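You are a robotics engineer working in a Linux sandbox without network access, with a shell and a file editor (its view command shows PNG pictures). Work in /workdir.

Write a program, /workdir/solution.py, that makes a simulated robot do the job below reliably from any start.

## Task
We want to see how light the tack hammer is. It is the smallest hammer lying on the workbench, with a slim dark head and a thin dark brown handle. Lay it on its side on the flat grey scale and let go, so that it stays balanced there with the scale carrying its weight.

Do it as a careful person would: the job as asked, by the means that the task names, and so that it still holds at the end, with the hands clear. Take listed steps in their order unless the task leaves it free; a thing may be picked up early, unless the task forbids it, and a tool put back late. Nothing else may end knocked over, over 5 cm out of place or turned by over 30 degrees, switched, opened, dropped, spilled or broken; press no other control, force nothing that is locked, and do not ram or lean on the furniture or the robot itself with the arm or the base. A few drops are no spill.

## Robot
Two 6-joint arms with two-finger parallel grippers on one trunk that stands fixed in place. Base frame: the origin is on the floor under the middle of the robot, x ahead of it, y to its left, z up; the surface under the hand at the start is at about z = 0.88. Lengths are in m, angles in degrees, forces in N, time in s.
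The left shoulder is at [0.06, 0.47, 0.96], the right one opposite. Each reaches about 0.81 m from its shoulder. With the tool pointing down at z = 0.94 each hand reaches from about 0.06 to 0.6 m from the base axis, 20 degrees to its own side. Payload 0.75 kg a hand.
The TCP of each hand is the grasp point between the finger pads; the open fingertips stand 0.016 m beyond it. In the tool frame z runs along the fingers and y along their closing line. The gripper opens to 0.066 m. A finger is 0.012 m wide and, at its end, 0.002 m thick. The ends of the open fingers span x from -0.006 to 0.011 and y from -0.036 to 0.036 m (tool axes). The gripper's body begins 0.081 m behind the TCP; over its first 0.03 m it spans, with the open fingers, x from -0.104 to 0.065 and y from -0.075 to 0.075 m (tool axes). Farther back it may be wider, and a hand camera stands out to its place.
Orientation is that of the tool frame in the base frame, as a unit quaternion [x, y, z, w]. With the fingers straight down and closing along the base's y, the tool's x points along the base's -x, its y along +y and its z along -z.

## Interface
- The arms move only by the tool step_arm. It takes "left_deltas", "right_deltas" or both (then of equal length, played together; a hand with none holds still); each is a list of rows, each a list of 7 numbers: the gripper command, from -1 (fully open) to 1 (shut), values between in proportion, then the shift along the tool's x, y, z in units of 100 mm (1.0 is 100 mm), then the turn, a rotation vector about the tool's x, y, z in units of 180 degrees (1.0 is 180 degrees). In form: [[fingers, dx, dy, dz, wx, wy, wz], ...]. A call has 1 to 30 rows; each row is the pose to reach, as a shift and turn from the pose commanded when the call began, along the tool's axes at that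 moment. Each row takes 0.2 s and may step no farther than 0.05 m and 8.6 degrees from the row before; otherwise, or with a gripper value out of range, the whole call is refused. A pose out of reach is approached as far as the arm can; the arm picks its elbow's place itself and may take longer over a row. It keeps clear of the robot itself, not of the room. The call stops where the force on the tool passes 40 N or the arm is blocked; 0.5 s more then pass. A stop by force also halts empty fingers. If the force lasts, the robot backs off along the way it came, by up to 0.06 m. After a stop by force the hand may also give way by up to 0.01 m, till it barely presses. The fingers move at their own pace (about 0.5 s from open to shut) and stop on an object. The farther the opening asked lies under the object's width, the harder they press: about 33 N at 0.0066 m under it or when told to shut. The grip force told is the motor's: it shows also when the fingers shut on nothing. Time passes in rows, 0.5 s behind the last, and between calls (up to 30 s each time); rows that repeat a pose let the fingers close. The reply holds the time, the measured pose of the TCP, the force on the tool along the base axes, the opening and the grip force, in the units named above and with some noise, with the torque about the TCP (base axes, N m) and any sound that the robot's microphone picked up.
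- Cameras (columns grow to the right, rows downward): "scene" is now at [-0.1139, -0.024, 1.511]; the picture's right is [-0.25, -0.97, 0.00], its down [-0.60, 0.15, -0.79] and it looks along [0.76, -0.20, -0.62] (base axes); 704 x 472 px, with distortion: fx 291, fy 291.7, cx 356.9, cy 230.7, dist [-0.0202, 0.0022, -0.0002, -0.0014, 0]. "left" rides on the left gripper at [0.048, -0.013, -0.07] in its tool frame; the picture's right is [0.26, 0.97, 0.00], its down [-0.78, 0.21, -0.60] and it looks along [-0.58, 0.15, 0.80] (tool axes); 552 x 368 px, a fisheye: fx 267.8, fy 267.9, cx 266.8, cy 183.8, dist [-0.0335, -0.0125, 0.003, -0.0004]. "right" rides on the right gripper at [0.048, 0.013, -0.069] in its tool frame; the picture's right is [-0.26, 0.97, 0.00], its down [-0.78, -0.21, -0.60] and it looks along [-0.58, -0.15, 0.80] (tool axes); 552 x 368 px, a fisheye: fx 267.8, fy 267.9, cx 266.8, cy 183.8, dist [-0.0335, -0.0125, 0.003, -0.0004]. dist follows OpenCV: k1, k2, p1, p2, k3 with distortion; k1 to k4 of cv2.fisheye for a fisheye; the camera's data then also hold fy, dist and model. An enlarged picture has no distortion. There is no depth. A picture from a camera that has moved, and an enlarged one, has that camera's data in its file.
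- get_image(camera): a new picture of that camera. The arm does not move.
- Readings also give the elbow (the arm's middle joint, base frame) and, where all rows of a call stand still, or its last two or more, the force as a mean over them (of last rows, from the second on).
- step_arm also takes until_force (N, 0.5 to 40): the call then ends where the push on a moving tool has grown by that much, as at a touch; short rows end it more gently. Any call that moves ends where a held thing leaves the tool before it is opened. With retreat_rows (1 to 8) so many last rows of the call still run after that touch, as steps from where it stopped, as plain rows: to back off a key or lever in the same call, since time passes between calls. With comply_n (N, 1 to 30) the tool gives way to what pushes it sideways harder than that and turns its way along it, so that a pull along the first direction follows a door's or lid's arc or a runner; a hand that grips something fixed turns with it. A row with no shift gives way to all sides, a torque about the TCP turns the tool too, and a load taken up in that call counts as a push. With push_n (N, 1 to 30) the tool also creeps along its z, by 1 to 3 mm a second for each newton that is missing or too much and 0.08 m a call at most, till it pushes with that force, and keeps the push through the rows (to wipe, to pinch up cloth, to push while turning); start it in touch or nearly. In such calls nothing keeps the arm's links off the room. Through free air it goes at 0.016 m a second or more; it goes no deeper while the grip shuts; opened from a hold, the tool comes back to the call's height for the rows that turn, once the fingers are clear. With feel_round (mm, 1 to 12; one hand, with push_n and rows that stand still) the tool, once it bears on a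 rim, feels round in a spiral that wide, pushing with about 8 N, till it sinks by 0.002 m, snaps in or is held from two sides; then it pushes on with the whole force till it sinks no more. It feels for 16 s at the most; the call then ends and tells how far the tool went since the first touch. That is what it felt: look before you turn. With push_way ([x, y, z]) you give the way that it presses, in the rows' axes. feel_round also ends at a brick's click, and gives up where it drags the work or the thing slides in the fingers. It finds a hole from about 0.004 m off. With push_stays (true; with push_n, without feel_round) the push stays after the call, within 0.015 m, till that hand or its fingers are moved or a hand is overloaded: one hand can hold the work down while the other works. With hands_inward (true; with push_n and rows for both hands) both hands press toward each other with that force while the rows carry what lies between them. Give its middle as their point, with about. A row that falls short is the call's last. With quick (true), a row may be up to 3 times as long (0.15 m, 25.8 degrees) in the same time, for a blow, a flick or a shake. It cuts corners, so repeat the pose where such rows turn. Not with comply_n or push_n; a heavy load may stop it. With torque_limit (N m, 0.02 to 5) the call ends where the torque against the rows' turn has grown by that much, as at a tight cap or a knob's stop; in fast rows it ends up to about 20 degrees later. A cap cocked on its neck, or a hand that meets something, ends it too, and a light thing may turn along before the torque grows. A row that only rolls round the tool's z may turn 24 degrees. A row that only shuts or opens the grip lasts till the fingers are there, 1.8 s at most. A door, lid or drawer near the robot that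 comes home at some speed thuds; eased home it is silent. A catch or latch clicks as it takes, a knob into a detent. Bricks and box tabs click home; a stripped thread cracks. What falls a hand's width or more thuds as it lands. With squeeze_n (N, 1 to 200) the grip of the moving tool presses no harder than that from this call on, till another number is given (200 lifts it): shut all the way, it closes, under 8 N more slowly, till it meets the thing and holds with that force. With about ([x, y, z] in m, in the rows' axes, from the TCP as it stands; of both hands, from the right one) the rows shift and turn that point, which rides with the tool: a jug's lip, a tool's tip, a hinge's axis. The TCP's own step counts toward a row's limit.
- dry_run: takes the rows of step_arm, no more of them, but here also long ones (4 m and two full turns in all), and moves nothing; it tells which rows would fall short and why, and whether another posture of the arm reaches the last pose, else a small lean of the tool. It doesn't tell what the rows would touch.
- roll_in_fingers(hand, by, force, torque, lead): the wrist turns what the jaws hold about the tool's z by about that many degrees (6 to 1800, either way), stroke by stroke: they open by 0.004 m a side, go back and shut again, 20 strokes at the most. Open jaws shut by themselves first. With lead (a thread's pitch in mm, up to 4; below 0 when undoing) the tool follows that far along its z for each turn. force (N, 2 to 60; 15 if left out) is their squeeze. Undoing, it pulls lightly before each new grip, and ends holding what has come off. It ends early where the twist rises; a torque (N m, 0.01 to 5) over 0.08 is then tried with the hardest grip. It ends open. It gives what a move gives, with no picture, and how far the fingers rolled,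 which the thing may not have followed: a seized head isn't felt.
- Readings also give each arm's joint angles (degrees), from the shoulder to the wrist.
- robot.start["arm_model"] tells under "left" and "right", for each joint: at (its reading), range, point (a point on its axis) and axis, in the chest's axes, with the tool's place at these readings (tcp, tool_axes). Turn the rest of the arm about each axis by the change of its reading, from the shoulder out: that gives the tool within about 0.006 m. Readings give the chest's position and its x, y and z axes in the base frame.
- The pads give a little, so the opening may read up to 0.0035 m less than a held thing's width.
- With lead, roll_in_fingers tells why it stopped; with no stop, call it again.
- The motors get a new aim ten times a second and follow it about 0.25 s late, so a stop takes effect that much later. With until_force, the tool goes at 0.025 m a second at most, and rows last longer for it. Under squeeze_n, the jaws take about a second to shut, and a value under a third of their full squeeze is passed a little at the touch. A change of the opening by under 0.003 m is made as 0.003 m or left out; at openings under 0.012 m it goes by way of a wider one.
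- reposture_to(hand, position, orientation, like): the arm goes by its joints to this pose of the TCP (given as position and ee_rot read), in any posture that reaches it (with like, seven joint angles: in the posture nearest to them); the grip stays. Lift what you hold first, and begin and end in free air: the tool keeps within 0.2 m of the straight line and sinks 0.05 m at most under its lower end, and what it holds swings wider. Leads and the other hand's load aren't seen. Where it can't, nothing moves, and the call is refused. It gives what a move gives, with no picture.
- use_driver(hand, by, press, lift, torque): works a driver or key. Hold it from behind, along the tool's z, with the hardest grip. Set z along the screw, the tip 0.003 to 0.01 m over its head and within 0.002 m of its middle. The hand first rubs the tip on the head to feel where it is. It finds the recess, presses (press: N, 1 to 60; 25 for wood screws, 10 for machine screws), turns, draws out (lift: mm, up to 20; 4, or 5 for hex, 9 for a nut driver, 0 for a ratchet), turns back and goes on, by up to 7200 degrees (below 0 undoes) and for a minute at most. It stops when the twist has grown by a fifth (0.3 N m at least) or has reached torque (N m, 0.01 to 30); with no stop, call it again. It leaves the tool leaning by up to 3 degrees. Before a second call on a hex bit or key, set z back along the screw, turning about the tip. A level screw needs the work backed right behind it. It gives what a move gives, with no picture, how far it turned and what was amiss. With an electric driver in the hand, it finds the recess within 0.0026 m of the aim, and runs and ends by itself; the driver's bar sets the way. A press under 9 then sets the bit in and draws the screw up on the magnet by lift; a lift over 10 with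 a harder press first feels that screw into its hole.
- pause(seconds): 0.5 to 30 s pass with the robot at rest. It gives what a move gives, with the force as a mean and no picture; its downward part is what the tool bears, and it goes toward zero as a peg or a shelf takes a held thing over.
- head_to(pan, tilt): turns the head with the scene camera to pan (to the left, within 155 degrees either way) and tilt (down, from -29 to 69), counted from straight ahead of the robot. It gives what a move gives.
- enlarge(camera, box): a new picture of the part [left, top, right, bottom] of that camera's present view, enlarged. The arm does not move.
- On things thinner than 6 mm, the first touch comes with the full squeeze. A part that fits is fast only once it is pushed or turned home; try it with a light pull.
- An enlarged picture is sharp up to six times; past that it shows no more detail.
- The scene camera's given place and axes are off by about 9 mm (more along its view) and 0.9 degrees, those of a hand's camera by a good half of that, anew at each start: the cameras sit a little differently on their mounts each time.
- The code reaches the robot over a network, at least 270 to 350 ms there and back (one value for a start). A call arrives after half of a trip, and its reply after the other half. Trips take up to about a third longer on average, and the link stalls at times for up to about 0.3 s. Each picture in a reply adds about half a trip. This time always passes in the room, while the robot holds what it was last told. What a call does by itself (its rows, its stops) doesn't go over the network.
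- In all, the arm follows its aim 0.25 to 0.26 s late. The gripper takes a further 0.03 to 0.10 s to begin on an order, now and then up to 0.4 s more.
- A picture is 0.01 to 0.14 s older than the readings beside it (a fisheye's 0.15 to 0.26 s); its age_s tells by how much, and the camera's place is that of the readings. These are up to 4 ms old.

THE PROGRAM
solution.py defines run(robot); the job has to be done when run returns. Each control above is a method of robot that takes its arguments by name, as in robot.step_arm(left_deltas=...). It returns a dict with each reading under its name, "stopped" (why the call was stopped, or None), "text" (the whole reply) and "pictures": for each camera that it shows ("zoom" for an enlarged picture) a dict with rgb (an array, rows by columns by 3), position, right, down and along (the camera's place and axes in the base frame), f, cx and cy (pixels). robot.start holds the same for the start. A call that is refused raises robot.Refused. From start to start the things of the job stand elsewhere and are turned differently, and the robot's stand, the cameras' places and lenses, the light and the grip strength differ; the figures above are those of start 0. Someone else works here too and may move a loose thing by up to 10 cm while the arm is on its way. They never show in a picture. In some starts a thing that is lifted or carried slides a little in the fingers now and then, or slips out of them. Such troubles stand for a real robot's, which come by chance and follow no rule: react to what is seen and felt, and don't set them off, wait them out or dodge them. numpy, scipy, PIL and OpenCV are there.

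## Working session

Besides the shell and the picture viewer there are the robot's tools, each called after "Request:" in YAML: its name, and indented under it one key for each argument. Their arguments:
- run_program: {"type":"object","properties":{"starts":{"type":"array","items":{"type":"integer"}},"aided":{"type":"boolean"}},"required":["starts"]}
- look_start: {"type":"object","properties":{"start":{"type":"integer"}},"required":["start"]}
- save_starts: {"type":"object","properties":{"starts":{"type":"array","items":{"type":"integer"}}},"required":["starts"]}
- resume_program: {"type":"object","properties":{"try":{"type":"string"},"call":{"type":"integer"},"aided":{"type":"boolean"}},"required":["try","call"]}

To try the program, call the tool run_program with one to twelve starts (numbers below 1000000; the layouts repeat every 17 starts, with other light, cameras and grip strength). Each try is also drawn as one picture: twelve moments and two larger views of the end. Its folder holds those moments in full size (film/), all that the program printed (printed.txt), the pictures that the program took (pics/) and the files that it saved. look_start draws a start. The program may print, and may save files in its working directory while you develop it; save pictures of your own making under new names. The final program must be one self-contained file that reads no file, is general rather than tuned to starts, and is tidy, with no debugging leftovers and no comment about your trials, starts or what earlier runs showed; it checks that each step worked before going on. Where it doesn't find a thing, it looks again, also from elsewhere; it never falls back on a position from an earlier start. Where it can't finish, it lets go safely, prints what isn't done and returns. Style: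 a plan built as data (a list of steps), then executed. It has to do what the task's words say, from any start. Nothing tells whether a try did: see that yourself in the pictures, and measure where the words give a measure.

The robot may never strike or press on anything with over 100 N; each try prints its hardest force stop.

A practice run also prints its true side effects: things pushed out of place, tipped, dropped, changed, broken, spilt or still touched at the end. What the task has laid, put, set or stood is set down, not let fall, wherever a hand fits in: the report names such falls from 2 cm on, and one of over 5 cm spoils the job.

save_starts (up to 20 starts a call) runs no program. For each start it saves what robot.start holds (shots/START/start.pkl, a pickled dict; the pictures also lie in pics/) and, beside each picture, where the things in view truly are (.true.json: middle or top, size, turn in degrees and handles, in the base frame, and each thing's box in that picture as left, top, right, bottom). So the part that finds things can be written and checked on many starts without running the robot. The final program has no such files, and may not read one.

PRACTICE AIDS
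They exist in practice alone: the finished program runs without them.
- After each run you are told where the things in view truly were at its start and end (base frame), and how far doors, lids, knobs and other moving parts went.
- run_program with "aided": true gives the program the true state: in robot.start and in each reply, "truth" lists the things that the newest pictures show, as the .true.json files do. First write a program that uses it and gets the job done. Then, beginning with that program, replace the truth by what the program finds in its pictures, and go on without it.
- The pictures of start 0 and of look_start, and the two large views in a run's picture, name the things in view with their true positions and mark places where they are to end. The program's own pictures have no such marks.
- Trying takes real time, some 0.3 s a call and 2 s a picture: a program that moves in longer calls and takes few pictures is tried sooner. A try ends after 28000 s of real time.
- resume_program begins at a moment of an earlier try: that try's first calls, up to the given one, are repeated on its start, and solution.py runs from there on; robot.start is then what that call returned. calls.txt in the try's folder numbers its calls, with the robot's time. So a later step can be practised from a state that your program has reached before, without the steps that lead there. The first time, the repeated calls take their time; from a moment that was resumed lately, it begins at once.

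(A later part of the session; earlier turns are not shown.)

Request:
run_program:
  starts: [1,2,6,7,8,9,10,11,13,14,15,16]
  aided: true

```text
start 1: the program ran to its end; ended at 62 s after 54 calls; force stops 0; side effects: none; picture: runs/003_start1/film.png
truly, at the start (base frame, m): tack hammer middle [0.542, 0.123, 0.89], turned -90.0 degrees; bench scale middle [0.396, -0.073, 0.889], turned 80.0 degrees; bench scale tare button middle [0.49, -0.033, 0.899], slid to -0.0 (shut 0.0, open 0.002); tack tray middle [0.56, 0.7, 0.891], turned -90.0 degrees; gripping tool drawer middle [0.479, 0.69, 0.746], slid to 0.0 (shut 0.0, open 0.36); dowel middle [0.674, 0.713, 0.889], turned 89.0 degrees; dowel middle [0.674, 0.659, 0.889], turned 99.0 degrees; dowel tray middle [0.68, 0.7, 0.891], turned -90.0 degrees; dowel middle [0.686, 0.74, 0.889], turned 84.0 degrees; dowel middle [0.686, 0.686, 0.889], turned 94.0 degrees; finishing tool drawer middle [0.479, -0.31, 0.746], slid to 0.0 (shut 0.0, open 0.36)
truly, at the end (base frame, m): tack hammer middle [0.424, -0.13, 0.907], turned -149.0 degrees; bench scale middle [0.396, -0.073, 0.889], turned 80.0 degrees; oil dish middle [0.395, -0.515, 0.894], turned -90.0 degrees; sanding block middle [0.305, -0.61, 0.895], turned -78.0 degrees; steel bench block middle [0.485, -0.63, 0.892], turned -84.0 degrees; vice jaw middle [0.235, -0.8, 0.949], slid to 0.0 (shut 0.0, open 0.08); finishing tool drawer middle [0.479, -0.31, 0.746], slid to 0.0 (shut 0.0, open 0.36); vice screw bar middle [0.16, -0.8, 0.926], turned to 0.0 degrees (shut 0.0, open 200.0); tack tray middle [0.56, 0.7, 0.891], turned -90.0 degrees
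truly, parts that move: bench scale tare button slides from 0 (shut) to 2 (open) mm: -0 at the start, -0 to -0 on the way, -0 at the end; gripping tool drawer slides from 0 (shut) to 360 (open) mm: 0 at the start, 0 to 0 on the way, 0 at the end; finishing tool drawer slides from 0 (shut) to 360 (open) mm: 0 at the start, 0 to 0 on the way, 0 at the end; vice jaw slides from 0 (shut) to 80 (open) mm: 0 at the start, 0 to 0 on the way, 0 at the end; vice screw bar turns from 0 (shut) to 200 (open) degrees: 0 at the start, 0 to 0 on the way, 0 at the end; measuring tool drawer slides from 0 (shut) to 360 (open) mm: 0 at the start, 0 to 0 on the way, 0 at the end
, 0.933], 'size': [0.085, 0.02, 0.244], 'yaw': -148.0, 'tilt': 90, 'foot_top_z': [0.92, 0.946]}
set t=40.1 n=1 pos=[ 0.3872 -0.0582  0.9397] err=[-0.2 -0.8  2.6] rerr= F=[-6.6, 10.1, -0.3] w=0.0169 gf=31.9 stop=None pics=[]
set t=41.2 n=1 pos=[ 0.3879 -0.0596  0.9398] err=[ 0.7 -1.4  3.1] rerr= F=[2.8, -5.5, 4.9] w=0.0169 gf=32.1 stop=None pics=[]
set t=42.2 n=1 pos=[ 0.3879 -0.0596  0.9375] err=[0.  0.  0.7] rerr= F=[4.2, -6.0, 4.9] w=0.0169 gf=32.0 stop=None pics=[]
set t=43.2 n=1 pos=[ 0.3877 -0.0593  0.9353] err=[-0.2  0.3  0.8] rerr= F=[4.9, -6.2, 6.2] w=0.0169 gf=31.6 stop=None pics=[]
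set t=44.3 n=1 pos=[ 0.3875 -0.0592  0.9321] err=[-0.2  0.1 -0.2] rerr= F=[3.6, -6.2, 5.3] w=0.0169 gf=31.6 stop=None pics=[]
set t=45.3 n=1 pos=[ 0.3876 -0.0597  0.929 ] err=[ 0.1 -0.5 -0.1] rerr= F=[0.9, -2.5, 3.8] w=0.0169 gf=32.5 stop=None pics=[]
set t=46.4 n=1 pos=[ 0.3881 -0.0598  0.9266] err=[ 0.5 -0.1  0.6] rerr= F=[4.8, -6.5, 5.6] w=0.0169 gf=32.1 stop=None pics=[]
set t=47.4 n=1 pos=[ 0.3881 -0.0603  0.9244] err=[ 0.  -0.5  0.8] rerr= F=[3.2, -5.8, 5.3] w=0.0169 gf=31.9 stop=None pics=[]
set t=48.4 n=1 pos=[ 0.3877 -0.0598  0.9203] err=[-0.4  0.5 -1.1] rerr= F=[3.7, -4.7, 4.6] w=0.0169 gf=31.7 stop=None pics=[]
set t=49.5 n=1 pos=[ 0.3876 -0.0597  0.9178] err=[-0.1  0.1  0.5] rerr= F=[2.9, -5.6, 4.2] w=0.0169 gf=31.7 stop=None pics=[]
set t=50.5 n=1 pos=[ 0.3881 -0.0602  0.9157] err=[ 0.5 -0.5  0.9] rerr= F=[3.6, -6.6, 6.6] w=0.0169 gf=31.9 stop=None pics=[]
set t=51.5 n=1 pos=[ 0.3883 -0.0607  0.9155] err=[ 0.2 -0.5  2.8] rerr= F=[5.4, -8.6, 7.9] w=0.0169 gf=31.6 stop=None pics=[]
set t=52.5 n=1 pos=[ 0.3887 -0.0614  0.9153] err=[ 0.4 -0.7  2.8] rerr= F=[6.3, -11.3, 11.9] w=0.0169 gf=32.5 stop=None pics=[]
relieve t=53.6 n=1 pos=[ 0.3885 -0.0611  0.9153] err=[-0.2  0.3 -7. ] rerr= F=[-9.7, 16.3, -1.0] w=0.0169 gf=31.9 stop=None pics=[]
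{'name': 'tack hammer', 'centre': [0.424, -0.13, 0.908], 'size': [0.085, 0.02, 0.244], 'yaw': -149.0, 'tilt': 90, 'foot_top_z': [0.895, 0.92]}
jaws 56.3 [ 0.3892 -0.0606  0.9162] 0.053 0.1 [0.6, 0.8, -0.2] None
up t=58.1 n=5 pos=[ 0.3874 -0.06    1.0057] err=[ -1.8   0.6 -10.5] rerr= F=[-12.6, 19.4, -9.3] w=0.053 gf=0.1 stop=None pics=[]
parkL t=61.6 n=13 pos=[0.2831 0.4195 1.0806] err=[ 3.1 -0.5  0.6] rerr=[-1.4896 -0.2292 -0.5729] F=[10.4, -3.0, 6.1] w=0.053 gf=0.0 stop=None pics=[]
{'name': 'tack hammer', 'centre': [0.424, -0.13, 0.907], 'size': [0.085, 0.02, 0.244], 'yaw': -149.0, 'tilt': 90, 'foot_top_z': [0.894, 0.92]}

start 2: the program ran to its end; ended at 57 s after 47 calls; force stops 0; side effects: none; picture: runs/003_start2/film.png
truly, at the start (base frame, m): tack hammer middle [0.542, 0.173, 0.89], turned -90.0 degrees; bench scale middle [0.347, -0.123, 0.889], turned -76.0 degrees; bench scale tare button middle [0.277, -0.197, 0.899], slid to -0.0 (shut 0.0, open 0.002); measuring tool drawer middle [0.479, 0.24, 0.746], slid to 0.0 (shut 0.0, open 0.36); finishing tool drawer middle [0.479, -0.26, 0.746], slid to 0.0 (shut 0.0, open 0.36); oil dish middle [0.395, -0.465, 0.894], turned -90.0 degrees
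truly, at the end (base frame, m): tack hammer middle [0.373, -0.162, 0.907], turned -153.0 degrees; bench scale middle [0.347, -0.123, 0.889], turned -76.0 degrees; oil dish middle [0.395, -0.465, 0.894], turned -90.0 degrees; sanding block middle [0.305, -0.56, 0.895], turned -78.0 degrees; bench scale tare button middle [0.277, -0.197, 0.899], slid to -0.0 (shut 0.0, open 0.002); steel bench block middle [0.485, -0.58, 0.892], turned -84.0 degrees; vice jaw middle [0.235, -0.75, 0.949], slid to 0.0 (shut 0.0, open 0.08); vice screw bar middle [0.16, -0.75, 0.926], turned to 0.0 degrees (shut 0.0, open 200.0); measuring tool drawer middle [0.479, 0.24, 0.746], slid to 0.0 (shut 0.0, open 0.36); finishing tool drawer middle [0.479, -0.26, 0.746], slid to 0.0 (shut 0.0, open 0.36); pine block middle [0.56, -0.73, 0.924], turned -94.0 degrees
truly, parts that move: bench scale tare button slides from 0 (shut) to 2 (open) mm: -0 at the start, -0 to -0 on the way, -0 at the end; measuring tool drawer slides from 0 (shut) to 360 (open) mm: 0 at the start, 0 to 0 on the way, 0 at the end; finishing tool drawer slides from 0 (shut) to 360 (open) mm: 0 at the start, 0 to 0 on the way, 0 at the end; vice jaw slides from 0 (shut) to 80 (open) mm: 0 at the start, 0 to 0 on the way, 0 at the end; vice screw bar turns from 0 (shut) to 200 (open) degrees: 0 at the start, 0 to 0 on the way, 0 at the end
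 [0.085, 0.02, 0.244], 'yaw': -88.0, 'tilt': 90, 'foot_top_z': [0.921, 0.942]}
carry t=33.6 n=5 pos=[0.4122 0.0793 0.9637] err=[ 0.8376  0.5659 20.7   ] rerr=[-1.2587 -1.9268  0.5191] F=[-11.6, 16.1, -5.4] w=0.0171 gf=33.1 stop=None pics=[]
carry t=35.6 n=6 pos=[ 0.3754 -0.0133  0.9455] err=[ 0.5752 -0.1683  1.5   ] rerr=[ 0.1013 -0.3622 -0.4393] F=[-11.4, 19.5, -5.7] w=0.0171 gf=33.3 stop=None pics=[]
carry t=37.8 n=5 pos=[ 0.338  -0.1074  0.9448] err=[-0.2872 -2.4024 -0.2   ] rerr=[ 0.1368 -0.0782 -0.0852] F=[-15.6, 30.6, -8.7] w=0.0171 gf=33.0 stop=None pics=[]
{'name': 'tack hammer', 'centre': [0.374, -0.164, 0.94], 'size': [0.085, 0.02, 0.244], 'yaw': -154.0, 'tilt': 92, 'foot_top_z': [0.924, 0.956]}
set t=39.9 n=1 pos=[ 0.3377 -0.1077  0.939 ] err=[-0.3 -0.3 -2.8] rerr= F=[5.4, -11.4, 4.1] w=0.0171 gf=33.1 stop=None pics=[]
set t=40.9 n=1 pos=[ 0.3375 -0.1073  0.9313] err=[-0.2  0.4 -4.7] rerr= F=[7.2, -15.7, 3.8] w=0.0171 gf=32.6 stop=None pics=[]
set t=42.0 n=1 pos=[ 0.3374 -0.1069  0.9265] err=[-0.1  0.4 -1.8] rerr= F=[8.2, -17.2, 2.8] w=0.0171 gf=32.9 stop=None pics=[]
set t=43.1 n=1 pos=[ 0.3372 -0.1063  0.9198] err=[-0.2  0.6 -3.7] rerr= F=[10.4, -22.2, 3.2] w=0.0171 gf=32.5 stop=None pics=[]
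set t=44.3 n=1 pos=[ 0.3372 -0.1065  0.9166] err=[ 0.  -0.2 -0.2] rerr= F=[10.8, -20.9, 2.6] w=0.0171 gf=33.1 stop=None pics=[]
set t=45.4 n=1 pos=[ 0.3373 -0.1064  0.9153] err=[0.1 0.1 1.7] rerr= F=[13.3, -29.3, 6.2] w=0.0171 gf=33.1 stop=None pics=[]
set t=46.4 n=1 pos=[ 0.3373 -0.1064  0.9153] err=[0. 0. 3.] rerr= F=[12.8, -27.7, 7.7] w=0.0171 gf=33.1 stop=None pics=[]
set t=47.5 n=1 pos=[ 0.3374 -0.1065  0.9154] err=[ 0.1 -0.1  3.1] rerr= F=[11.4, -23.5, 6.9] w=0.0171 gf=33.0 stop=None pics=[]
relieve t=48.6 n=1 pos=[ 0.3369 -0.1052  0.9164] err=[-0.5  1.3 -6. ] rerr= F=[-10.4, 21.3, -9.1] w=0.0171 gf=33.7 stop=None pics=[]
{'name': 'tack hammer', 'centre': [0.373, -0.162, 0.909], 'size': [0.085, 0.02, 0.244], 'yaw': -153.0, 'tilt': 90, 'foot_top_z': [0.897, 0.921]}
jaws 50.5 [ 0.3368 -0.1055  0.9179] 0.0531 0.1 [-7.4, 16.3, -6.9] None
up t=52.0 n=5 pos=[ 0.3366 -0.1048  0.98  ] err=[ -0.2   0.7 -37.9] rerr= F=[-5.8, 10.3, -1.3] w=0.0531 gf=0.1 stop=None pics=[]
parkL t=55.8 n=14 pos=[0.2833 0.418  1.075 ] err=[ 3.3 -2.  -5. ] rerr=[-0.9167  0.6875 -0.3438] F=[10.2, -2.9, 2.0] w=0.0531 gf=0.0 stop=None pics=[]
{'name': 'tack hammer', 'centre': [0.373, -0.162, 0.907], 'size': [0.085, 0.02, 0.244], 'yaw': -153.0, 'tilt': 90, 'foot_top_z': [0.894, 0.92]}

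start 6: the program ran to its end; ended at 63 s after 56 calls; force stops 0; side effects: none; picture: runs/003_start6/film.png
truly, at the start (base frame, m): tack hammer middle [0.542, 0.123, 0.89], turned -90.0 degrees; bench scale middle [0.466, -0.066, 0.889], turned -82.0 degrees; bench scale tare button middle [0.389, -0.133, 0.899], slid to -0.0 (shut 0.0, open 0.002); tack tray middle [0.56, 0.7, 0.891], turned -90.0 degrees; gripping tool drawer middle [0.479, 0.69, 0.746], slid to 0.0 (shut 0.0, open 0.36); dowel middle [0.674, 0.713, 0.889], turned 89.0 degrees; dowel middle [0.674, 0.659, 0.889], turned 99.0 degrees; dowel tray middle [0.68, 0.7, 0.891], turned -90.0 degrees; dowel middle [0.686, 0.74, 0.889], turned 84.0 degrees; dowel middle [0.686, 0.686, 0.889], turned 94.0 degrees
truly, at the end (base frame, m): tack hammer middle [0.443, 0.109, 0.89], turned -65.0 degrees; bench scale middle [0.466, -0.066, 0.889], turned -82.0 degrees; oil dish middle [0.395, -0.515, 0.894], turned -90.0 degrees; sanding block middle [0.305, -0.61, 0.895], turned -78.0 degrees; steel bench block middle [0.485, -0.63, 0.892], turned -84.0 degrees; bench scale tare button middle [0.389, -0.133, 0.899], slid to -0.0 (shut 0.0, open 0.002); finishing tool drawer middle [0.479, -0.31, 0.746], slid to 0.0 (shut 0.0, open 0.36); vice jaw middle [0.235, -0.8, 0.949], slid to 0.0 (shut 0.0, open 0.08); vice screw bar middle [0.16, -0.8, 0.926], turned to 0.0 degrees (shut 0.0, open 200.0); tack tray middle [0.56, 0.7, 0.891], turned -90.0 degrees
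truly, parts that move: bench scale tare button slides from 0 (shut) to 2 (open) mm: -0 at the start, -0 to -0 on the way, -0 at the end; gripping tool drawer slides from 0 (shut) to 360 (open) mm: 0 at the start, 0 to 0 on the way, 0 at the end; finishing tool drawer slides from 0 (shut) to 360 (open) mm: 0 at the start, 0 to 0 on the way, 0 at the end; vice jaw slides from 0 (shut) to 80 (open) mm: 0 at the start, 0 to 0 on the way, 0 at the end; measuring tool drawer slides from 0 (shut) to 360 (open) mm: 0 at the start, 0 to 0 on the way, 0 at the end; vice screw bar turns from 0 (shut) to 200 (open) degrees: 0 at the start, 0 to 0 on the way, 0 at the end
0.0172 gf=22.9 stop=None pics=[]
set t=40.5 n=1 pos=[0.3808 0.0662 0.9362] err=[-0.2 -0.1 -0.4] rerr= F=[2.1, -4.6, 5.2] w=0.0172 gf=22.9 stop=None pics=[]
set t=41.5 n=1 pos=[0.3807 0.0663 0.9338] err=[-0.1  0.1  0.6] rerr= F=[3.4, -4.2, 4.2] w=0.0172 gf=22.7 stop=None pics=[]
set t=42.5 n=1 pos=[0.3808 0.0661 0.9298] err=[ 0.1 -0.2 -1. ] rerr= F=[1.9, -1.5, 3.2] w=0.0172 gf=23.0 stop=None pics=[]
set t=43.6 n=1 pos=[0.3806 0.0659 0.9274] err=[-0.2 -0.2  0.6] rerr= F=[2.2, -4.7, 4.4] w=0.0172 gf=23.2 stop=None pics=[]
set t=44.6 n=1 pos=[0.3807 0.0662 0.9251] err=[0.1 0.3 0.7] rerr= F=[1.7, -4.4, 4.2] w=0.0172 gf=23.4 stop=None pics=[]
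set t=45.6 n=1 pos=[0.3807 0.0658 0.9215] err=[ 0.  -0.4 -0.6] rerr= F=[1.9, -4.9, 4.4] w=0.0172 gf=22.6 stop=None pics=[]
set t=46.7 n=1 pos=[0.3809 0.0655 0.9188] err=[ 0.2 -0.3  0.3] rerr= F=[2.5, -4.0, 3.6] w=0.0172 gf=23.5 stop=None pics=[]
set t=47.7 n=1 pos=[0.3809 0.0653 0.9154] err=[ 0.  -0.2 -0.4] rerr= F=[2.6, -5.2, 4.2] w=0.0172 gf=23.0 stop=None pics=[]
set t=48.8 n=1 pos=[0.3806 0.0655 0.9127] err=[-0.3  0.2  0.3] rerr= F=[3.5, -4.1, 4.7] w=0.0172 gf=22.8 stop=None pics=[]
set t=49.8 n=1 pos=[0.3808 0.0654 0.9103] err=[ 0.2 -0.1  0.6] rerr= F=[1.6, -5.1, 4.1] w=0.0172 gf=23.1 stop=None pics=[]
set t=50.9 n=1 pos=[0.3811 0.065  0.9073] err=[ 0.3 -0.4  0. ] rerr= F=[1.9, -4.5, 4.9] w=0.0172 gf=22.8 stop=None pics=[]
set t=51.9 n=1 pos=[0.3812 0.0649 0.9069] err=[ 0.1 -0.1  2.6] rerr= F=[2.5, -7.8, 9.2] w=0.0172 gf=22.4 stop=None pics=[]
set t=53.0 n=1 pos=[0.3816 0.0643 0.9069] err=[ 0.4 -0.6  3. ] rerr= F=[1.5, -7.8, 12.6] w=0.0172 gf=23.0 stop=None pics=[]
set t=54.0 n=1 pos=[0.3823 0.0639 0.9069] err=[ 0.7 -0.4  3. ] rerr= F=[2.8, -10.2, 14.8] w=0.0172 gf=22.7 stop=None pics=[]
relieve t=55.0 n=1 pos=[0.3823 0.0639 0.9069] err=[ 0.  0. -7.] rerr= F=[-0.5, -2.6, 6.7] w=0.0172 gf=23.1 stop=None pics=[]
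{'name': 'tack hammer', 'centre': [0.443, 0.11, 0.89], 'size': [0.085, 0.02, 0.244], 'yaw': -65.0, 'tilt': 90, 'foot_top_z': [0.879, 0.9]}
jaws 57.3 [0.3817 0.0616 0.9072] 0.0519 0.1 [6.0, -13.9, 6.2] None
up t=59.3 n=6 pos=[0.3816 0.0641 0.9832] err=[ -0.1   2.5 -24. ] rerr= F=[-1.7, 3.3, -9.6] w=0.0532 gf=0.0 stop=None pics=[]
parkL t=62.2 n=10 pos=[0.2807 0.4217 1.0824] err=[0.7 1.7 2.4] rerr=[-2.0624 -0.3437  0.2292] F=[6.3, -1.9, 1.9] w=0.0532 gf=0.0 stop=None pics=[]
{'name': 'tack hammer', 'centre': [0.443, 0.109, 0.89], 'size': [0.085, 0.02, 0.244], 'yaw': -65.0, 'tilt': 90, 'foot_top_z': [0.878, 0.902]}

start 7: the program ran to its end; ended at 58 s after 52 calls; force stops 0; side effects: none; picture: runs/003_start7/film.png
truly, at the start (base frame, m): tack hammer middle [0.542, 0.173, 0.89], turned -90.0 degrees; bench scale middle [0.487, -0.015, 0.889], turned -62.0 degrees; bench scale tare button middle [0.437, -0.104, 0.899], slid to -0.0 (shut 0.0, open 0.002); tack tray middle [0.56, 0.75, 0.891], turned -90.0 degrees; gripping tool drawer middle [0.479, 0.74, 0.746], slid to 0.0 (shut 0.0, open 0.36); finishing tool drawer middle [0.479, -0.26, 0.746], slid to 0.0 (shut 0.0, open 0.36); dowel middle [0.674, 0.763, 0.889], turned 89.0 degrees; dowel middle [0.674, 0.709, 0.889], turned 99.0 degrees; dowel tray middle [0.68, 0.75, 0.891], turned -90.0 degrees; dowel middle [0.686, 0.736, 0.889], turned 94.0 degrees; dowel middle [0.686, 0.79, 0.889], turned 84.0 degrees; oil dish middle [0.395, -0.465, 0.894], turned -90.0 degrees
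truly, at the end (base frame, m): tack hammer middle [0.52, -0.045, 0.907], turned -137.0 degrees; bench scale middle [0.487, -0.015, 0.889], turned -62.0 degrees; oil dish middle [0.395, -0.465, 0.894], turned -90.0 degrees; sanding block middle [0.305, -0.56, 0.895], turned -78.0 degrees; steel bench block middle [0.485, -0.58, 0.892], turned -84.0 degrees; vice jaw middle [0.235, -0.75, 0.949], slid to 0.0 (shut 0.0, open 0.08); vice screw bar middle [0.16, -0.75, 0.926], turned to 0.0 degrees (shut 0.0, open 200.0); bench scale tare button middle [0.437, -0.104, 0.899], slid to -0.0 (shut 0.0, open 0.002); finishing tool drawer middle [0.479, -0.26, 0.746], slid to 0.0 (shut 0.0, open 0.36); measuring tool drawer middle [0.479, 0.24, 0.746], slid to 0.0 (shut 0.0, open 0.36); pine block middle [0.56, -0.73, 0.924], turned -94.0 degrees
truly, parts that move: bench scale tare button slides from 0 (shut) to 2 (open) mm: -0 at the start, -0 to -0 on the way, -0 at the end; gripping tool drawer slides from 0 (shut) to 360 (open) mm: 0 at the start, 0 to 0 on the way, 0 at the end; finishing tool drawer slides from 0 (shut) to 360 (open) mm: 0 at the start, 0 to 0 on the way, 0 at the end; vice jaw slides from 0 (shut) to 80 (open) mm: 0 at the start, 0 to 0 on the way, 0 at the end; vice screw bar turns from 0 (shut) to 200 (open) degrees: 0 at the start, 0 to 0 on the way, 0 at the end; measuring tool drawer slides from 0 (shut) to 360 (open) mm: 0 at the start, 0 to 0 on the way, 0 at the end
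74 -0.1652 -0.1946] F=[-18.8, 22.9, -7.3] w=0.0172 gf=32.6 stop=None pics=[]
{'name': 'tack hammer', 'centre': [0.52, -0.044, 0.935], 'size': [0.085, 0.02, 0.244], 'yaw': -137.0, 'tilt': 91, 'foot_top_z': [0.922, 0.947]}
set t=38.2 n=1 pos=[ 0.4738 -0.0023  0.9447] err=[ 1.  -1.6  3.6] rerr= F=[0.6, -1.1, 3.3] w=0.0172 gf=32.1 stop=None pics=[]
set t=39.2 n=1 pos=[ 0.474  -0.003   0.9431] err=[ 0.2 -0.7  1.4] rerr= F=[5.3, -5.8, 5.1] w=0.0172 gf=31.8 stop=None pics=[]
set t=40.2 n=1 pos=[ 0.4738 -0.0026  0.9391] err=[-0.2  0.4 -1. ] rerr= F=[4.7, -5.1, 5.0] w=0.0172 gf=32.1 stop=None pics=[]
set t=41.3 n=1 pos=[ 0.4738 -0.0026  0.937 ] err=[0.  0.  0.9] rerr= F=[4.2, -6.0, 5.6] w=0.0172 gf=32.2 stop=None pics=[]
set t=42.2 n=1 pos=[ 0.4732 -0.0025  0.9333] err=[-0.6  0.1 -0.7] rerr= F=[4.9, -4.8, 4.4] w=0.0172 gf=31.6 stop=None pics=[]
set t=43.3 n=1 pos=[ 0.4735 -0.0028  0.9308] err=[ 0.3 -0.3  0.5] rerr= F=[1.4, -1.2, 4.4] w=0.0172 gf=32.0 stop=None pics=[]
set t=44.3 n=1 pos=[ 0.473  -0.0028  0.9263] err=[-0.5  0.  -1.5] rerr= F=[5.2, -5.6, 5.0] w=0.0172 gf=32.2 stop=None pics=[]
set t=45.3 n=1 pos=[ 0.4732 -0.0029  0.9248] err=[ 0.2 -0.1  1.5] rerr= F=[4.1, -4.8, 4.4] w=0.0172 gf=31.6 stop=None pics=[]
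set t=46.3 n=1 pos=[ 0.4725 -0.0024  0.9207] err=[-0.7  0.5 -1.1] rerr= F=[3.6, -4.0, 3.5] w=0.0172 gf=32.3 stop=None pics=[]
set t=47.3 n=1 pos=[ 0.4728 -0.0028  0.9195] err=[ 0.3 -0.4  1.8] rerr= F=[4.2, -4.8, 4.9] w=0.0172 gf=32.1 stop=None pics=[]
set t=48.3 n=1 pos=[ 0.4731 -0.0032  0.9193] err=[ 0.3 -0.4  2.8] rerr= F=[3.5, -3.5, 6.3] w=0.0172 gf=31.9 stop=None pics=[]
set t=49.4 n=1 pos=[ 0.4737 -0.0037  0.9181] err=[ 0.6 -0.5  1.8] rerr= F=[6.2, -8.3, 9.1] w=0.0172 gf=32.3 stop=None pics=[]
relieve t=50.4 n=1 pos=[ 0.4729 -0.0029  0.9183] err=[-0.8  0.8 -6.8] rerr= F=[-12.3, 14.3, -2.3] w=0.0172 gf=32.4 stop=None pics=[]
{'name': 'tack hammer', 'centre': [0.52, -0.046, 0.907], 'size': [0.085, 0.02, 0.244], 'yaw': -137.0, 'tilt': 90, 'foot_top_z': [0.896, 0.919]}
jaws 52.2 [ 0.4688 -0.0065  0.9185] 0.0528 0.1 [-5.1, 3.5, -0.4] None
up t=54.0 n=5 pos=[ 0.4711 -0.0028  1.0172] err=[ 2.3  3.7 -1.3] rerr= F=[-21.5, 24.7, -10.2] w=0.0531 gf=0.1 stop=None pics=[]
parkL t=57.3 n=12 pos=[0.2824 0.4171 1.08  ] err=[ 2.4 -2.9  0. ] rerr=[-0.573  -0.2292  0.1146] F=[10.7, -3.4, 6.4] w=0.0531 gf=0.1 stop=None pics=[]
{'name': 'tack hammer', 'centre': [0.52, -0.045, 0.907], 'size': [0.085, 0.02, 0.244], 'yaw': -137.0, 'tilt': 90, 'foot_top_z': [0.896, 0.918]}

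start 8: the program ran to its end; ended at 65 s after 54 calls; force stops 0; side effects: none; picture: runs/003_start8/film.png
truly, at the start (base frame, m): tack hammer middle [0.542, 0.173, 0.89], turned -90.0 degrees; bench scale middle [0.397, 0.005, 0.889], turned -85.0 degrees; bench scale tare button middle [0.317, -0.058, 0.899], slid to -0.0 (shut 0.0, open 0.002); measuring tool drawer middle [0.479, 0.24, 0.746], slid to 0.0 (shut 0.0, open 0.36); finishing tool drawer middle [0.479, -0.26, 0.746], slid to 0.0 (shut 0.0, open 0.36); oil dish middle [0.395, -0.465, 0.894], turned -90.0 degrees
truly, at the end (base frame, m): tack hammer middle [0.436, -0.04, 0.907], turned -142.0 degrees; bench scale middle [0.397, 0.005, 0.889], turned -85.0 degrees; oil dish middle [0.395, -0.465, 0.894], turned -90.0 degrees; sanding block middle [0.305, -0.56, 0.895], turned -78.0 degrees; steel bench block middle [0.485, -0.58, 0.892], turned -84.0 degrees; vice jaw middle [0.235, -0.75, 0.949], slid to 0.0 (shut 0.0, open 0.08); vice screw bar middle [0.16, -0.75, 0.926], turned to 0.0 degrees (shut 0.0, open 200.0); bench scale tare button middle [0.317, -0.058, 0.899], slid to -0.0 (shut 0.0, open 0.002); finishing tool drawer middle [0.479, -0.26, 0.746], slid to 0.0 (shut 0.0, open 0.36); measuring tool drawer middle [0.479, 0.24, 0.746], slid to 0.0 (shut 0.0, open 0.36); pine block middle [0.56, -0.73, 0.924], turned -94.0 degrees
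truly, parts that move: bench scale tare button slides from 0 (shut) to 2 (open) mm: -0 at the start, -0 to -0 on the way, -0 at the end; measuring tool drawer slides from 0 (shut) to 360 (open) mm: 0 at the start, 0 to 0 on the way, 0 at the end; finishing tool drawer slides from 0 (shut) to 360 (open) mm: 0 at the start, 0 to 0 on the way, 0 at the end; vice jaw slides from 0 (shut) to 80 (open) mm: 0 at the start, 0 to 0 on the way, 0 at the end; vice screw bar turns from 0 (shut) to 200 (open) degrees: 0 at the start, 0 to 0 on the way, 0 at the end
f=21.6 stop=None pics=[]
set t=42.1 n=1 pos=[0.3859 0.0175 0.9428] err=[ 0.6 -1.3  1.1] rerr= F=[-1.4, 3.6, 2.7] w=0.0173 gf=22.2 stop=None pics=[]
set t=43.2 n=1 pos=[0.3862 0.0165 0.9416] err=[ 0.3 -1.   1.8] rerr= F=[0.6, -1.1, 4.1] w=0.0173 gf=21.5 stop=None pics=[]
set t=44.3 n=1 pos=[0.3867 0.0162 0.9395] err=[ 0.5 -0.3  0.9] rerr= F=[2.5, -2.8, 4.5] w=0.0173 gf=21.7 stop=None pics=[]
set t=45.4 n=1 pos=[0.3864 0.0164 0.9359] err=[-0.3  0.2 -0.6] rerr= F=[1.6, -1.9, 4.9] w=0.0173 gf=22.1 stop=None pics=[]
set t=46.4 n=1 pos=[0.3862 0.0163 0.9326] err=[-0.2 -0.1 -0.3] rerr= F=[1.9, -2.3, 4.7] w=0.0173 gf=21.5 stop=None pics=[]
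set t=47.5 n=1 pos=[0.3861 0.0167 0.9298] err=[-0.1  0.4  0.2] rerr= F=[2.8, -2.1, 4.9] w=0.0173 gf=21.5 stop=None pics=[]
set t=48.6 n=1 pos=[0.3862 0.0164 0.9264] err=[ 0.1 -0.3 -0.4] rerr= F=[2.5, -2.1, 3.4] w=0.0173 gf=22.1 stop=None pics=[]
set t=49.8 n=1 pos=[0.3862 0.0162 0.9234] err=[ 0.  -0.2  0. ] rerr= F=[1.2, -1.8, 4.3] w=0.0173 gf=22.0 stop=None pics=[]
set t=50.8 n=1 pos=[0.3862 0.0161 0.9206] err=[ 0.  -0.1  0.2] rerr= F=[3.2, -1.5, 4.7] w=0.0173 gf=21.8 stop=None pics=[]
set t=51.9 n=1 pos=[0.3861 0.0162 0.9173] err=[-0.1  0.1 -0.3] rerr= F=[1.4, -1.1, 4.5] w=0.0173 gf=22.2 stop=None pics=[]
set t=52.9 n=1 pos=[0.3864 0.0158 0.9168] err=[ 0.3 -0.4  2.5] rerr= F=[2.9, -3.0, 6.4] w=0.0173 gf=22.0 stop=None pics=[]
set t=54.1 n=1 pos=[0.3864 0.0154 0.9159] err=[ 0.  -0.4  2.1] rerr= F=[1.1, -3.2, 6.3] w=0.0173 gf=21.3 stop=None pics=[]
set t=55.2 n=1 pos=[0.3866 0.0153 0.9141] err=[ 0.2 -0.1  1.2] rerr= F=[2.3, -1.9, 7.1] w=0.0173 gf=21.7 stop=None pics=[]
set t=56.4 n=1 pos=[0.387  0.0148 0.914 ] err=[ 0.4 -0.5  2.9] rerr= F=[1.8, -0.3, 8.6] w=0.0173 gf=22.0 stop=None pics=[]
relieve t=57.4 n=1 pos=[0.3868 0.0148 0.9139] err=[-0.2  0.  -7.1] rerr= F=[-2.6, 5.1, -0.1] w=0.0171 gf=21.9 stop=None pics=[]
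{'name': 'tack hammer', 'centre': [0.436, -0.04, 0.907], 'size': [0.085, 0.02, 0.244], 'yaw': -142.0, 'tilt': 90, 'foot_top_z': [0.896, 0.919]}
jaws 59.5 [0.3788 0.0097 0.9148] 0.0524 0.1 [-6.0, 2.4, 1.4] None
up t=61.4 n=5 pos=[0.3841 0.0138 0.9914] err=[  5.3   4.1 -23.4] rerr= F=[-1.7, 0.8, -8.5] w=0.0531 gf=0.0 stop=None pics=[]
parkL t=64.5 n=11 pos=[0.281  0.4232 1.0813] err=[1.  3.2 1.3] rerr=[-2.7496 -0.6874  0.    ] F=[7.4, -2.5, 1.1] w=0.0531 gf=0.1 stop=None pics=[]
{'name': 'tack hammer', 'centre': [0.436, -0.04, 0.907], 'size': [0.085, 0.02, 0.244], 'yaw': -142.0, 'tilt': 90, 'foot_top_z': [0.894, 0.92]}

start 9: the program ran to its end; ended at 65 s after 58 calls; force stops 0; side effects: none; picture: runs/003_start9/film.png
truly, at the start (base frame, m): tack hammer middle [0.542, 0.123, 0.89], turned -90.0 degrees; bench scale middle [0.318, -0.038, 0.889], turned -2.0 degrees; bench scale tare button middle [0.37, -0.126, 0.899], slid to -0.0 (shut 0.0, open 0.002); measuring tool drawer middle [0.479, 0.19, 0.746], slid to 0.0 (shut 0.0, open 0.36)
truly, at the end (base frame, m): tack hammer middle [0.336, -0.088, 0.908], turned -155.0 degrees; bench scale middle [0.319, -0.038, 0.889], turned -2.0 degrees; oil dish middle [0.395, -0.515, 0.894], turned -90.0 degrees; sanding block middle [0.305, -0.61, 0.895], turned -78.0 degrees; steel bench block middle [0.485, -0.63, 0.892], turned -84.0 degrees; bench scale tare button middle [0.37, -0.126, 0.899], slid to -0.0 (shut 0.0, open 0.002); finishing tool drawer middle [0.479, -0.31, 0.746], slid to 0.0 (shut 0.0, open 0.36); vice jaw middle [0.235, -0.8, 0.949], slid to 0.0 (shut 0.0, open 0.08); vice screw bar middle [0.16, -0.8, 0.926], turned to 0.0 degrees (shut 0.0, open 200.0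); tack tray middle [0.56, 0.7, 0.891], turned -90.0 degrees
truly, parts that move: bench scale tare button slides from 0 (shut) to 2 (open) mm: -0 at the start, -0 to 1 on the way, -0 at the end; measuring tool drawer slides from 0 (shut) to 360 (open) mm: 0 at the start, 0 to 0 on the way, 0 at the end; finishing tool drawer slides from 0 (shut) to 360 (open) mm: 0 at the start, 0 to 0 on the way, 0 at the end; vice jaw slides from 0 (shut) to 80 (open) mm: 0 at the start, 0 to 0 on the way, 0 at the end; vice screw bar turns from 0 (shut) to 200 (open) degrees: 0 at the start, 0 to 0 on the way, 0 at the end
22   0.9492] err=[-0.5  0.5 -1. ] rerr= F=[0.9, -3.4, 5.2] w=0.0171 gf=33.1 stop=None pics=[]
set t=44.1 n=1 pos=[ 0.3075 -0.0223  0.9468] err=[ 0.3 -0.3  0.6] rerr= F=[1.6, -2.7, 5.2] w=0.0171 gf=32.9 stop=None pics=[]
set t=45.1 n=1 pos=[ 0.308  -0.0224  0.9434] err=[ 0.5 -0.1 -0.4] rerr= F=[1.0, -2.4, 5.2] w=0.0171 gf=33.0 stop=None pics=[]
set t=46.1 n=1 pos=[ 0.3072 -0.0214  0.9404] err=[-0.8  1.   0. ] rerr= F=[1.1, -2.7, 5.3] w=0.0171 gf=33.0 stop=None pics=[]
set t=47.1 n=1 pos=[ 0.3075 -0.0217  0.9378] err=[ 0.3 -0.3  0.4] rerr= F=[-0.4, -1.8, 5.7] w=0.0171 gf=33.3 stop=None pics=[]
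set t=48.1 n=1 pos=[ 0.3078 -0.0225  0.934 ] err=[ 0.3 -0.8 -0.8] rerr= F=[0.1, -0.8, 4.6] w=0.0171 gf=32.9 stop=None pics=[]
set t=49.1 n=1 pos=[ 0.3077 -0.0225  0.931 ] err=[-0.1  0.   0. ] rerr= F=[1.4, -1.8, 4.9] w=0.0171 gf=32.9 stop=None pics=[]
set t=50.1 n=1 pos=[ 0.3079 -0.0226  0.9286] err=[ 0.2 -0.1  0.6] rerr= F=[0.7, -2.7, 4.4] w=0.0171 gf=33.0 stop=None pics=[]
set t=51.1 n=1 pos=[ 0.3078 -0.0224  0.9252] err=[-0.1  0.2 -0.4] rerr= F=[2.0, -1.7, 4.4] w=0.0171 gf=33.2 stop=None pics=[]
set t=52.1 n=1 pos=[ 0.3079 -0.0227  0.9219] err=[ 0.1 -0.3 -0.3] rerr= F=[0.8, -3.2, 4.7] w=0.0171 gf=32.9 stop=None pics=[]
set t=53.1 n=1 pos=[ 0.3081 -0.0228  0.9192] err=[ 0.2 -0.1  0.3] rerr= F=[0.2, -2.9, 6.4] w=0.0171 gf=32.7 stop=None pics=[]
set t=54.2 n=1 pos=[ 0.3081 -0.0232  0.918 ] err=[ 0.  -0.4  1.8] rerr= F=[0.8, -2.9, 6.1] w=0.0171 gf=33.1 stop=None pics=[]
set t=55.2 n=1 pos=[ 0.3084 -0.0237  0.9178] err=[ 0.3 -0.5  2.8] rerr= F=[1.4, -1.9, 7.5] w=0.0171 gf=33.2 stop=None pics=[]
set t=56.3 n=1 pos=[ 0.3088 -0.0241  0.9173] err=[ 0.4 -0.4  2.5] rerr= F=[0.4, -1.0, 8.2] w=0.0171 gf=32.3 stop=None pics=[]
relieve t=57.3 n=1 pos=[ 0.3086 -0.0239  0.9171] err=[-0.2  0.2 -7.2] rerr= F=[-2.3, 4.5, -0.5] w=0.0171 gf=32.8 stop=None pics=[]
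{'name': 'tack hammer', 'centre': [0.34, -0.086, 0.908], 'size': [0.085, 0.02, 0.244], 'yaw': -153.0, 'tilt': 90, 'foot_top_z': [0.897, 0.919]}
jaws 59.3 [ 0.3032 -0.0257  0.917 ] 0.0528 0.1 [-3.8, 2.1, 1.3] None
up t=61.3 n=6 pos=[ 0.3076 -0.0245  0.9918] err=[  4.4   1.2 -25.2] rerr= F=[0.6, -0.4, -9.0] w=0.0531 gf=0.1 stop=None pics=[]
parkL t=64.5 n=12 pos=[0.2776 0.4206 1.0807] err=[-2.4  0.6  0.7] rerr=[-2.7497  0.      0.1146] F=[1.6, -0.3, -7.7] w=0.0531 gf=0.1 stop=None pics=[]
{'name': 'tack hammer', 'centre': [0.336, -0.088, 0.908], 'size': [0.085, 0.02, 0.244], 'yaw': -155.0, 'tilt': 90, 'foot_top_z': [0.895, 0.92]}

start 10: the program ran to its end; ended at 59 s after 51 calls; force stops 0; side effects: tack hammer was let fall 3 cm into its place; picture: runs/003_start10/film.png
truly, at the start (base frame, m): tack hammer middle [0.592, 0.073, 0.89], turned -90.0 degrees; bench scale middle [0.421, -0.206, 0.889], turned 5.0 degrees; bench scale tare button middle [0.484, -0.287, 0.899], slid to -0.0 (shut 0.0, open 0.002); tack tray middle [0.61, 0.65, 0.891], turned -90.0 degrees; gripping tool drawer middle [0.529, 0.64, 0.746], slid to 0.0 (shut 0.0, open 0.36); dowel middle [0.724, 0.663, 0.889], turned 89.0 degrees; dowel middle [0.724, 0.609, 0.889], turned 99.0 degrees; dowel tray middle [0.73, 0.65, 0.891], turned -90.0 degrees; dowel middle [0.736, 0.69, 0.889], turned 84.0 degrees; dowel middle [0.736, 0.636, 0.889], turned 94.0 degrees; finishing tool drawer middle [0.529, -0.36, 0.746], slid to 0.0 (shut 0.0, open 0.36)
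truly, at the end (base frame, m): tack hammer middle [0.444, 0.103, 0.89], turned -66.0 degrees; bench scale middle [0.421, -0.206, 0.889], turned 5.0 degrees; oil dish middle [0.445, -0.565, 0.894], turned -90.0 degrees; bench scale tare button middle [0.484, -0.287, 0.899], slid to -0.0 (shut 0.0, open 0.002); sanding block middle [0.355, -0.66, 0.895], turned -78.0 degrees; steel bench block middle [0.535, -0.68, 0.892], turned -84.0 degrees; finishing tool drawer middle [0.529, -0.36, 0.746], slid to 0.0 (shut 0.0, open 0.36); tack tray middle [0.61, 0.65, 0.891], turned -90.0 degrees
truly, parts that move: bench scale tare button slides from 0 (shut) to 2 (open) mm: -0 at the start, -0 to -0 on the way, -0 at the end; gripping tool drawer slides from 0 (shut) to 360 (open) mm: 0 at the start, 0 to 0 on the way, 0 at the end; finishing tool drawer slides from 0 (shut) to 360 (open) mm: 0 at the start, 0 to 0 on the way, 0 at the end; measuring tool drawer slides from 0 (shut) to 360 (open) mm: 0 at the start, 0 to 0 on the way, 0 at the end
3 -1.7667  1.2333] rerr=[ 0.2535 -0.078  -0.1097] F=[15.9, -21.1, -2.9] w=0.017 gf=27.6 stop=None pics=[]
carry t=37.6 n=3 pos=[0.3792 0.0707 0.9433] err=[-0.8  0.7  0. ] rerr=[-0.153  -0.3621  0.1197] F=[13.2, -20.7, -3.0] w=0.017 gf=27.8 stop=None pics=[]
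{'name': 'tack hammer', 'centre': [0.444, 0.102, 0.937], 'size': [0.085, 0.02, 0.244], 'yaw': -66.0, 'tilt': 92, 'foot_top_z': [0.922, 0.953]}
set t=39.7 n=1 pos=[0.3785 0.0711 0.9435] err=[-0.7  0.4  3.2] rerr= F=[9.8, -18.3, -1.5] w=0.017 gf=28.0 stop=None pics=[]
set t=40.7 n=1 pos=[0.3785 0.0711 0.9421] err=[0.  0.  1.6] rerr= F=[10.6, -18.4, -0.8] w=0.017 gf=27.8 stop=None pics=[]
set t=41.8 n=1 pos=[0.3789 0.071  0.9408] err=[ 0.4 -0.1  1.7] rerr= F=[9.3, -17.7, 1.0] w=0.017 gf=28.5 stop=None pics=[]
set t=42.9 n=1 pos=[0.3786 0.0711 0.9392] err=[-0.3  0.1  1.4] rerr= F=[9.1, -16.8, 0.5] w=0.017 gf=27.8 stop=None pics=[]
set t=43.9 n=1 pos=[0.3787 0.0706 0.9381] err=[ 0.1 -0.5  1.9] rerr= F=[8.0, -13.7, 1.3] w=0.017 gf=28.0 stop=None pics=[]
set t=45.0 n=1 pos=[0.3786 0.0712 0.9355] err=[-0.1  0.6  0.4] rerr= F=[7.2, -13.3, 1.0] w=0.017 gf=28.2 stop=None pics=[]
set t=46.2 n=1 pos=[0.3783 0.0714 0.9334] err=[-0.3  0.2  0.9] rerr= F=[4.5, -10.2, -0.3] w=0.017 gf=27.9 stop=None pics=[]
set t=47.3 n=1 pos=[0.3788 0.0715 0.9332] err=[0.5 0.1 2.8] rerr= F=[3.4, -7.5, 1.8] w=0.017 gf=28.2 stop=None pics=[]
set t=48.3 n=1 pos=[0.3789 0.0714 0.9319] err=[ 0.1 -0.1  1.7] rerr= F=[4.6, -10.7, 2.5] w=0.017 gf=27.9 stop=None pics=[]
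set t=49.4 n=1 pos=[0.3786 0.0716 0.9297] err=[-0.3  0.2  0.8] rerr= F=[4.2, -11.2, 2.4] w=0.017 gf=28.5 stop=None pics=[]
set t=50.4 n=1 pos=[0.3784 0.0713 0.9289] err=[-0.2 -0.3  2.2] rerr= F=[3.4, -8.2, 2.8] w=0.017 gf=27.6 stop=None pics=[]
relieve t=51.5 n=1 pos=[0.3786 0.0725 0.9288] err=[ 0.2  1.2 -7.1] rerr= F=[0.6, 0.7, -3.4] w=0.017 gf=28.2 stop=None pics=[]
{'name': 'tack hammer', 'centre': [0.443, 0.104, 0.923], 'size': [0.085, 0.02, 0.244], 'yaw': -66.0, 'tilt': 92, 'foot_top_z': [0.906, 0.939]}
jaws 53.5 [0.3783 0.073  0.929 ] 0.0531 0.1 [-0.7, 1.6, -3.7] None
up t=55.6 n=6 pos=[0.3777 0.0738 1.0154] err=[ -0.6   0.8 -13.6] rerr= F=[0.1, 2.3, -9.6] w=0.0531 gf=0.1 stop=None pics=[]
parkL t=58.5 n=10 pos=[0.2831 0.4202 1.0851] err=[3.1 0.2 5.1] rerr=[-2.5205 -1.1457  0.1146] F=[13.7, -3.9, 6.7] w=0.0531 gf=0.1 stop=None pics=[]
{'name': 'tack hammer', 'centre': [0.444, 0.103, 0.89], 'size': [0.085, 0.02, 0.244], 'yaw': -66.0, 'tilt': 90, 'foot_top_z': [0.878, 0.902]}

start 11: the program ran to its end; ended at 76 s after 65 calls; force stops 0; side effects: none; picture: runs/003_start11/film.png
truly, at the start (base frame, m): tack hammer middle [0.592, 0.073, 0.89], turned -90.0 degrees; bench scale middle [0.534, -0.115, 0.889], turned -100.0 degrees; bench scale tare button middle [0.44, -0.154, 0.899], slid to -0.0 (shut 0.0, open 0.002); measuring tool drawer middle [0.529, 0.14, 0.746], slid to 0.0 (shut 0.0, open 0.36); finishing tool drawer middle [0.529, -0.36, 0.746], slid to 0.0 (shut 0.0, open 0.36)
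truly, at the end (base frame, m): tack hammer middle [0.45, 0.085, 0.89], turned -74.0 degrees; bench scale middle [0.534, -0.115, 0.889], turned -100.0 degrees; oil dish middle [0.445, -0.565, 0.894], turned -90.0 degrees; sanding block middle [0.355, -0.66, 0.895], turned -78.0 degrees; bench scale tare button middle [0.44, -0.154, 0.899], slid to -0.0 (shut 0.0, open 0.002); steel bench block middle [0.535, -0.68, 0.892], turned -84.0 degrees; finishing tool drawer middle [0.529, -0.36, 0.746], slid to 0.0 (shut 0.0, open 0.36); tack tray middle [0.61, 0.65, 0.891], turned -90.0 degrees; vice jaw middle [0.285, -0.85, 0.949], slid to 0.0 (shut 0.0, open 0.08)
truly, parts that move: bench scale tare button slides from 0 (shut) to 2 (open) mm: -0 at the start, -0 to -0 on the way, -0 at the end; measuring tool drawer slides from 0 (shut) to 360 (open) mm: 0 at the start, 0 to 0 on the way, 0 at the end; finishing tool drawer slides from 0 (shut) to 360 (open) mm: 0 at the start, 0 to 0 on the way, 0 at the end; vice jaw slides from 0 (shut) to 80 (open) mm: 0 at the start, 0 to 0 on the way, 0 at the end
7, -4.8, 3.1] w=0.017 gf=32.8 stop=None pics=[]
set t=53.1 n=1 pos=[0.3784 0.0701 0.9269] err=[ 0.4 -0.5  2.4] rerr= F=[1.7, -3.6, 4.0] w=0.017 gf=32.6 stop=None pics=[]
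set t=54.2 n=1 pos=[0.3784 0.0701 0.9252] err=[0.  0.  1.3] rerr= F=[0.7, -2.6, 3.4] w=0.017 gf=33.2 stop=None pics=[]
set t=55.2 n=1 pos=[0.3781 0.0702 0.9235] err=[-0.3  0.1  1.3] rerr= F=[0.6, -2.3, 4.2] w=0.017 gf=33.3 stop=None pics=[]
set t=56.3 n=1 pos=[0.3783 0.0697 0.9206] err=[ 0.2 -0.5  0.1] rerr= F=[0.5, -2.5, 4.4] w=0.017 gf=33.5 stop=None pics=[]
set t=57.5 n=1 pos=[0.3784 0.0702 0.9172] err=[ 0.1  0.5 -0.4] rerr= F=[-0.4, -2.6, 4.0] w=0.017 gf=32.8 stop=None pics=[]
set t=58.6 n=1 pos=[0.3783 0.0702 0.9149] err=[-0.1  0.   0.7] rerr= F=[0.7, -2.3, 5.0] w=0.017 gf=33.3 stop=None pics=[]
set t=59.7 n=1 pos=[0.3783 0.07   0.9116] err=[ 0.  -0.2 -0.3] rerr= F=[0.2, -0.9, 4.2] w=0.017 gf=33.2 stop=None pics=[]
set t=60.8 n=1 pos=[0.3786 0.0698 0.9086] err=[ 0.3 -0.2  0. ] rerr= F=[0.5, 0.4, 3.1] w=0.017 gf=33.0 stop=None pics=[]
set t=61.9 n=1 pos=[0.3787 0.0693 0.9057] err=[ 0.1 -0.5  0.1] rerr= F=[0.8, -0.9, 4.1] w=0.017 gf=33.0 stop=None pics=[]
set t=63.0 n=1 pos=[0.3787 0.0697 0.9019] err=[ 0.   0.4 -0.8] rerr= F=[1.3, -1.4, 3.9] w=0.017 gf=33.0 stop=None pics=[]
set t=64.1 n=1 pos=[0.3785 0.0699 0.8993] err=[-0.2  0.2  0.4] rerr= F=[0.3, -2.9, 3.6] w=0.017 gf=32.4 stop=None pics=[]
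set t=65.2 n=1 pos=[0.379  0.0693 0.8984] err=[ 0.5 -0.6  2.1] rerr= F=[0.9, -1.6, 6.3] w=0.017 gf=33.6 stop=None pics=[]
set t=66.2 n=1 pos=[0.3796 0.0689 0.8971] err=[ 0.6 -0.4  1.7] rerr= F=[0.5, -1.0, 8.5] w=0.017 gf=32.8 stop=None pics=[]
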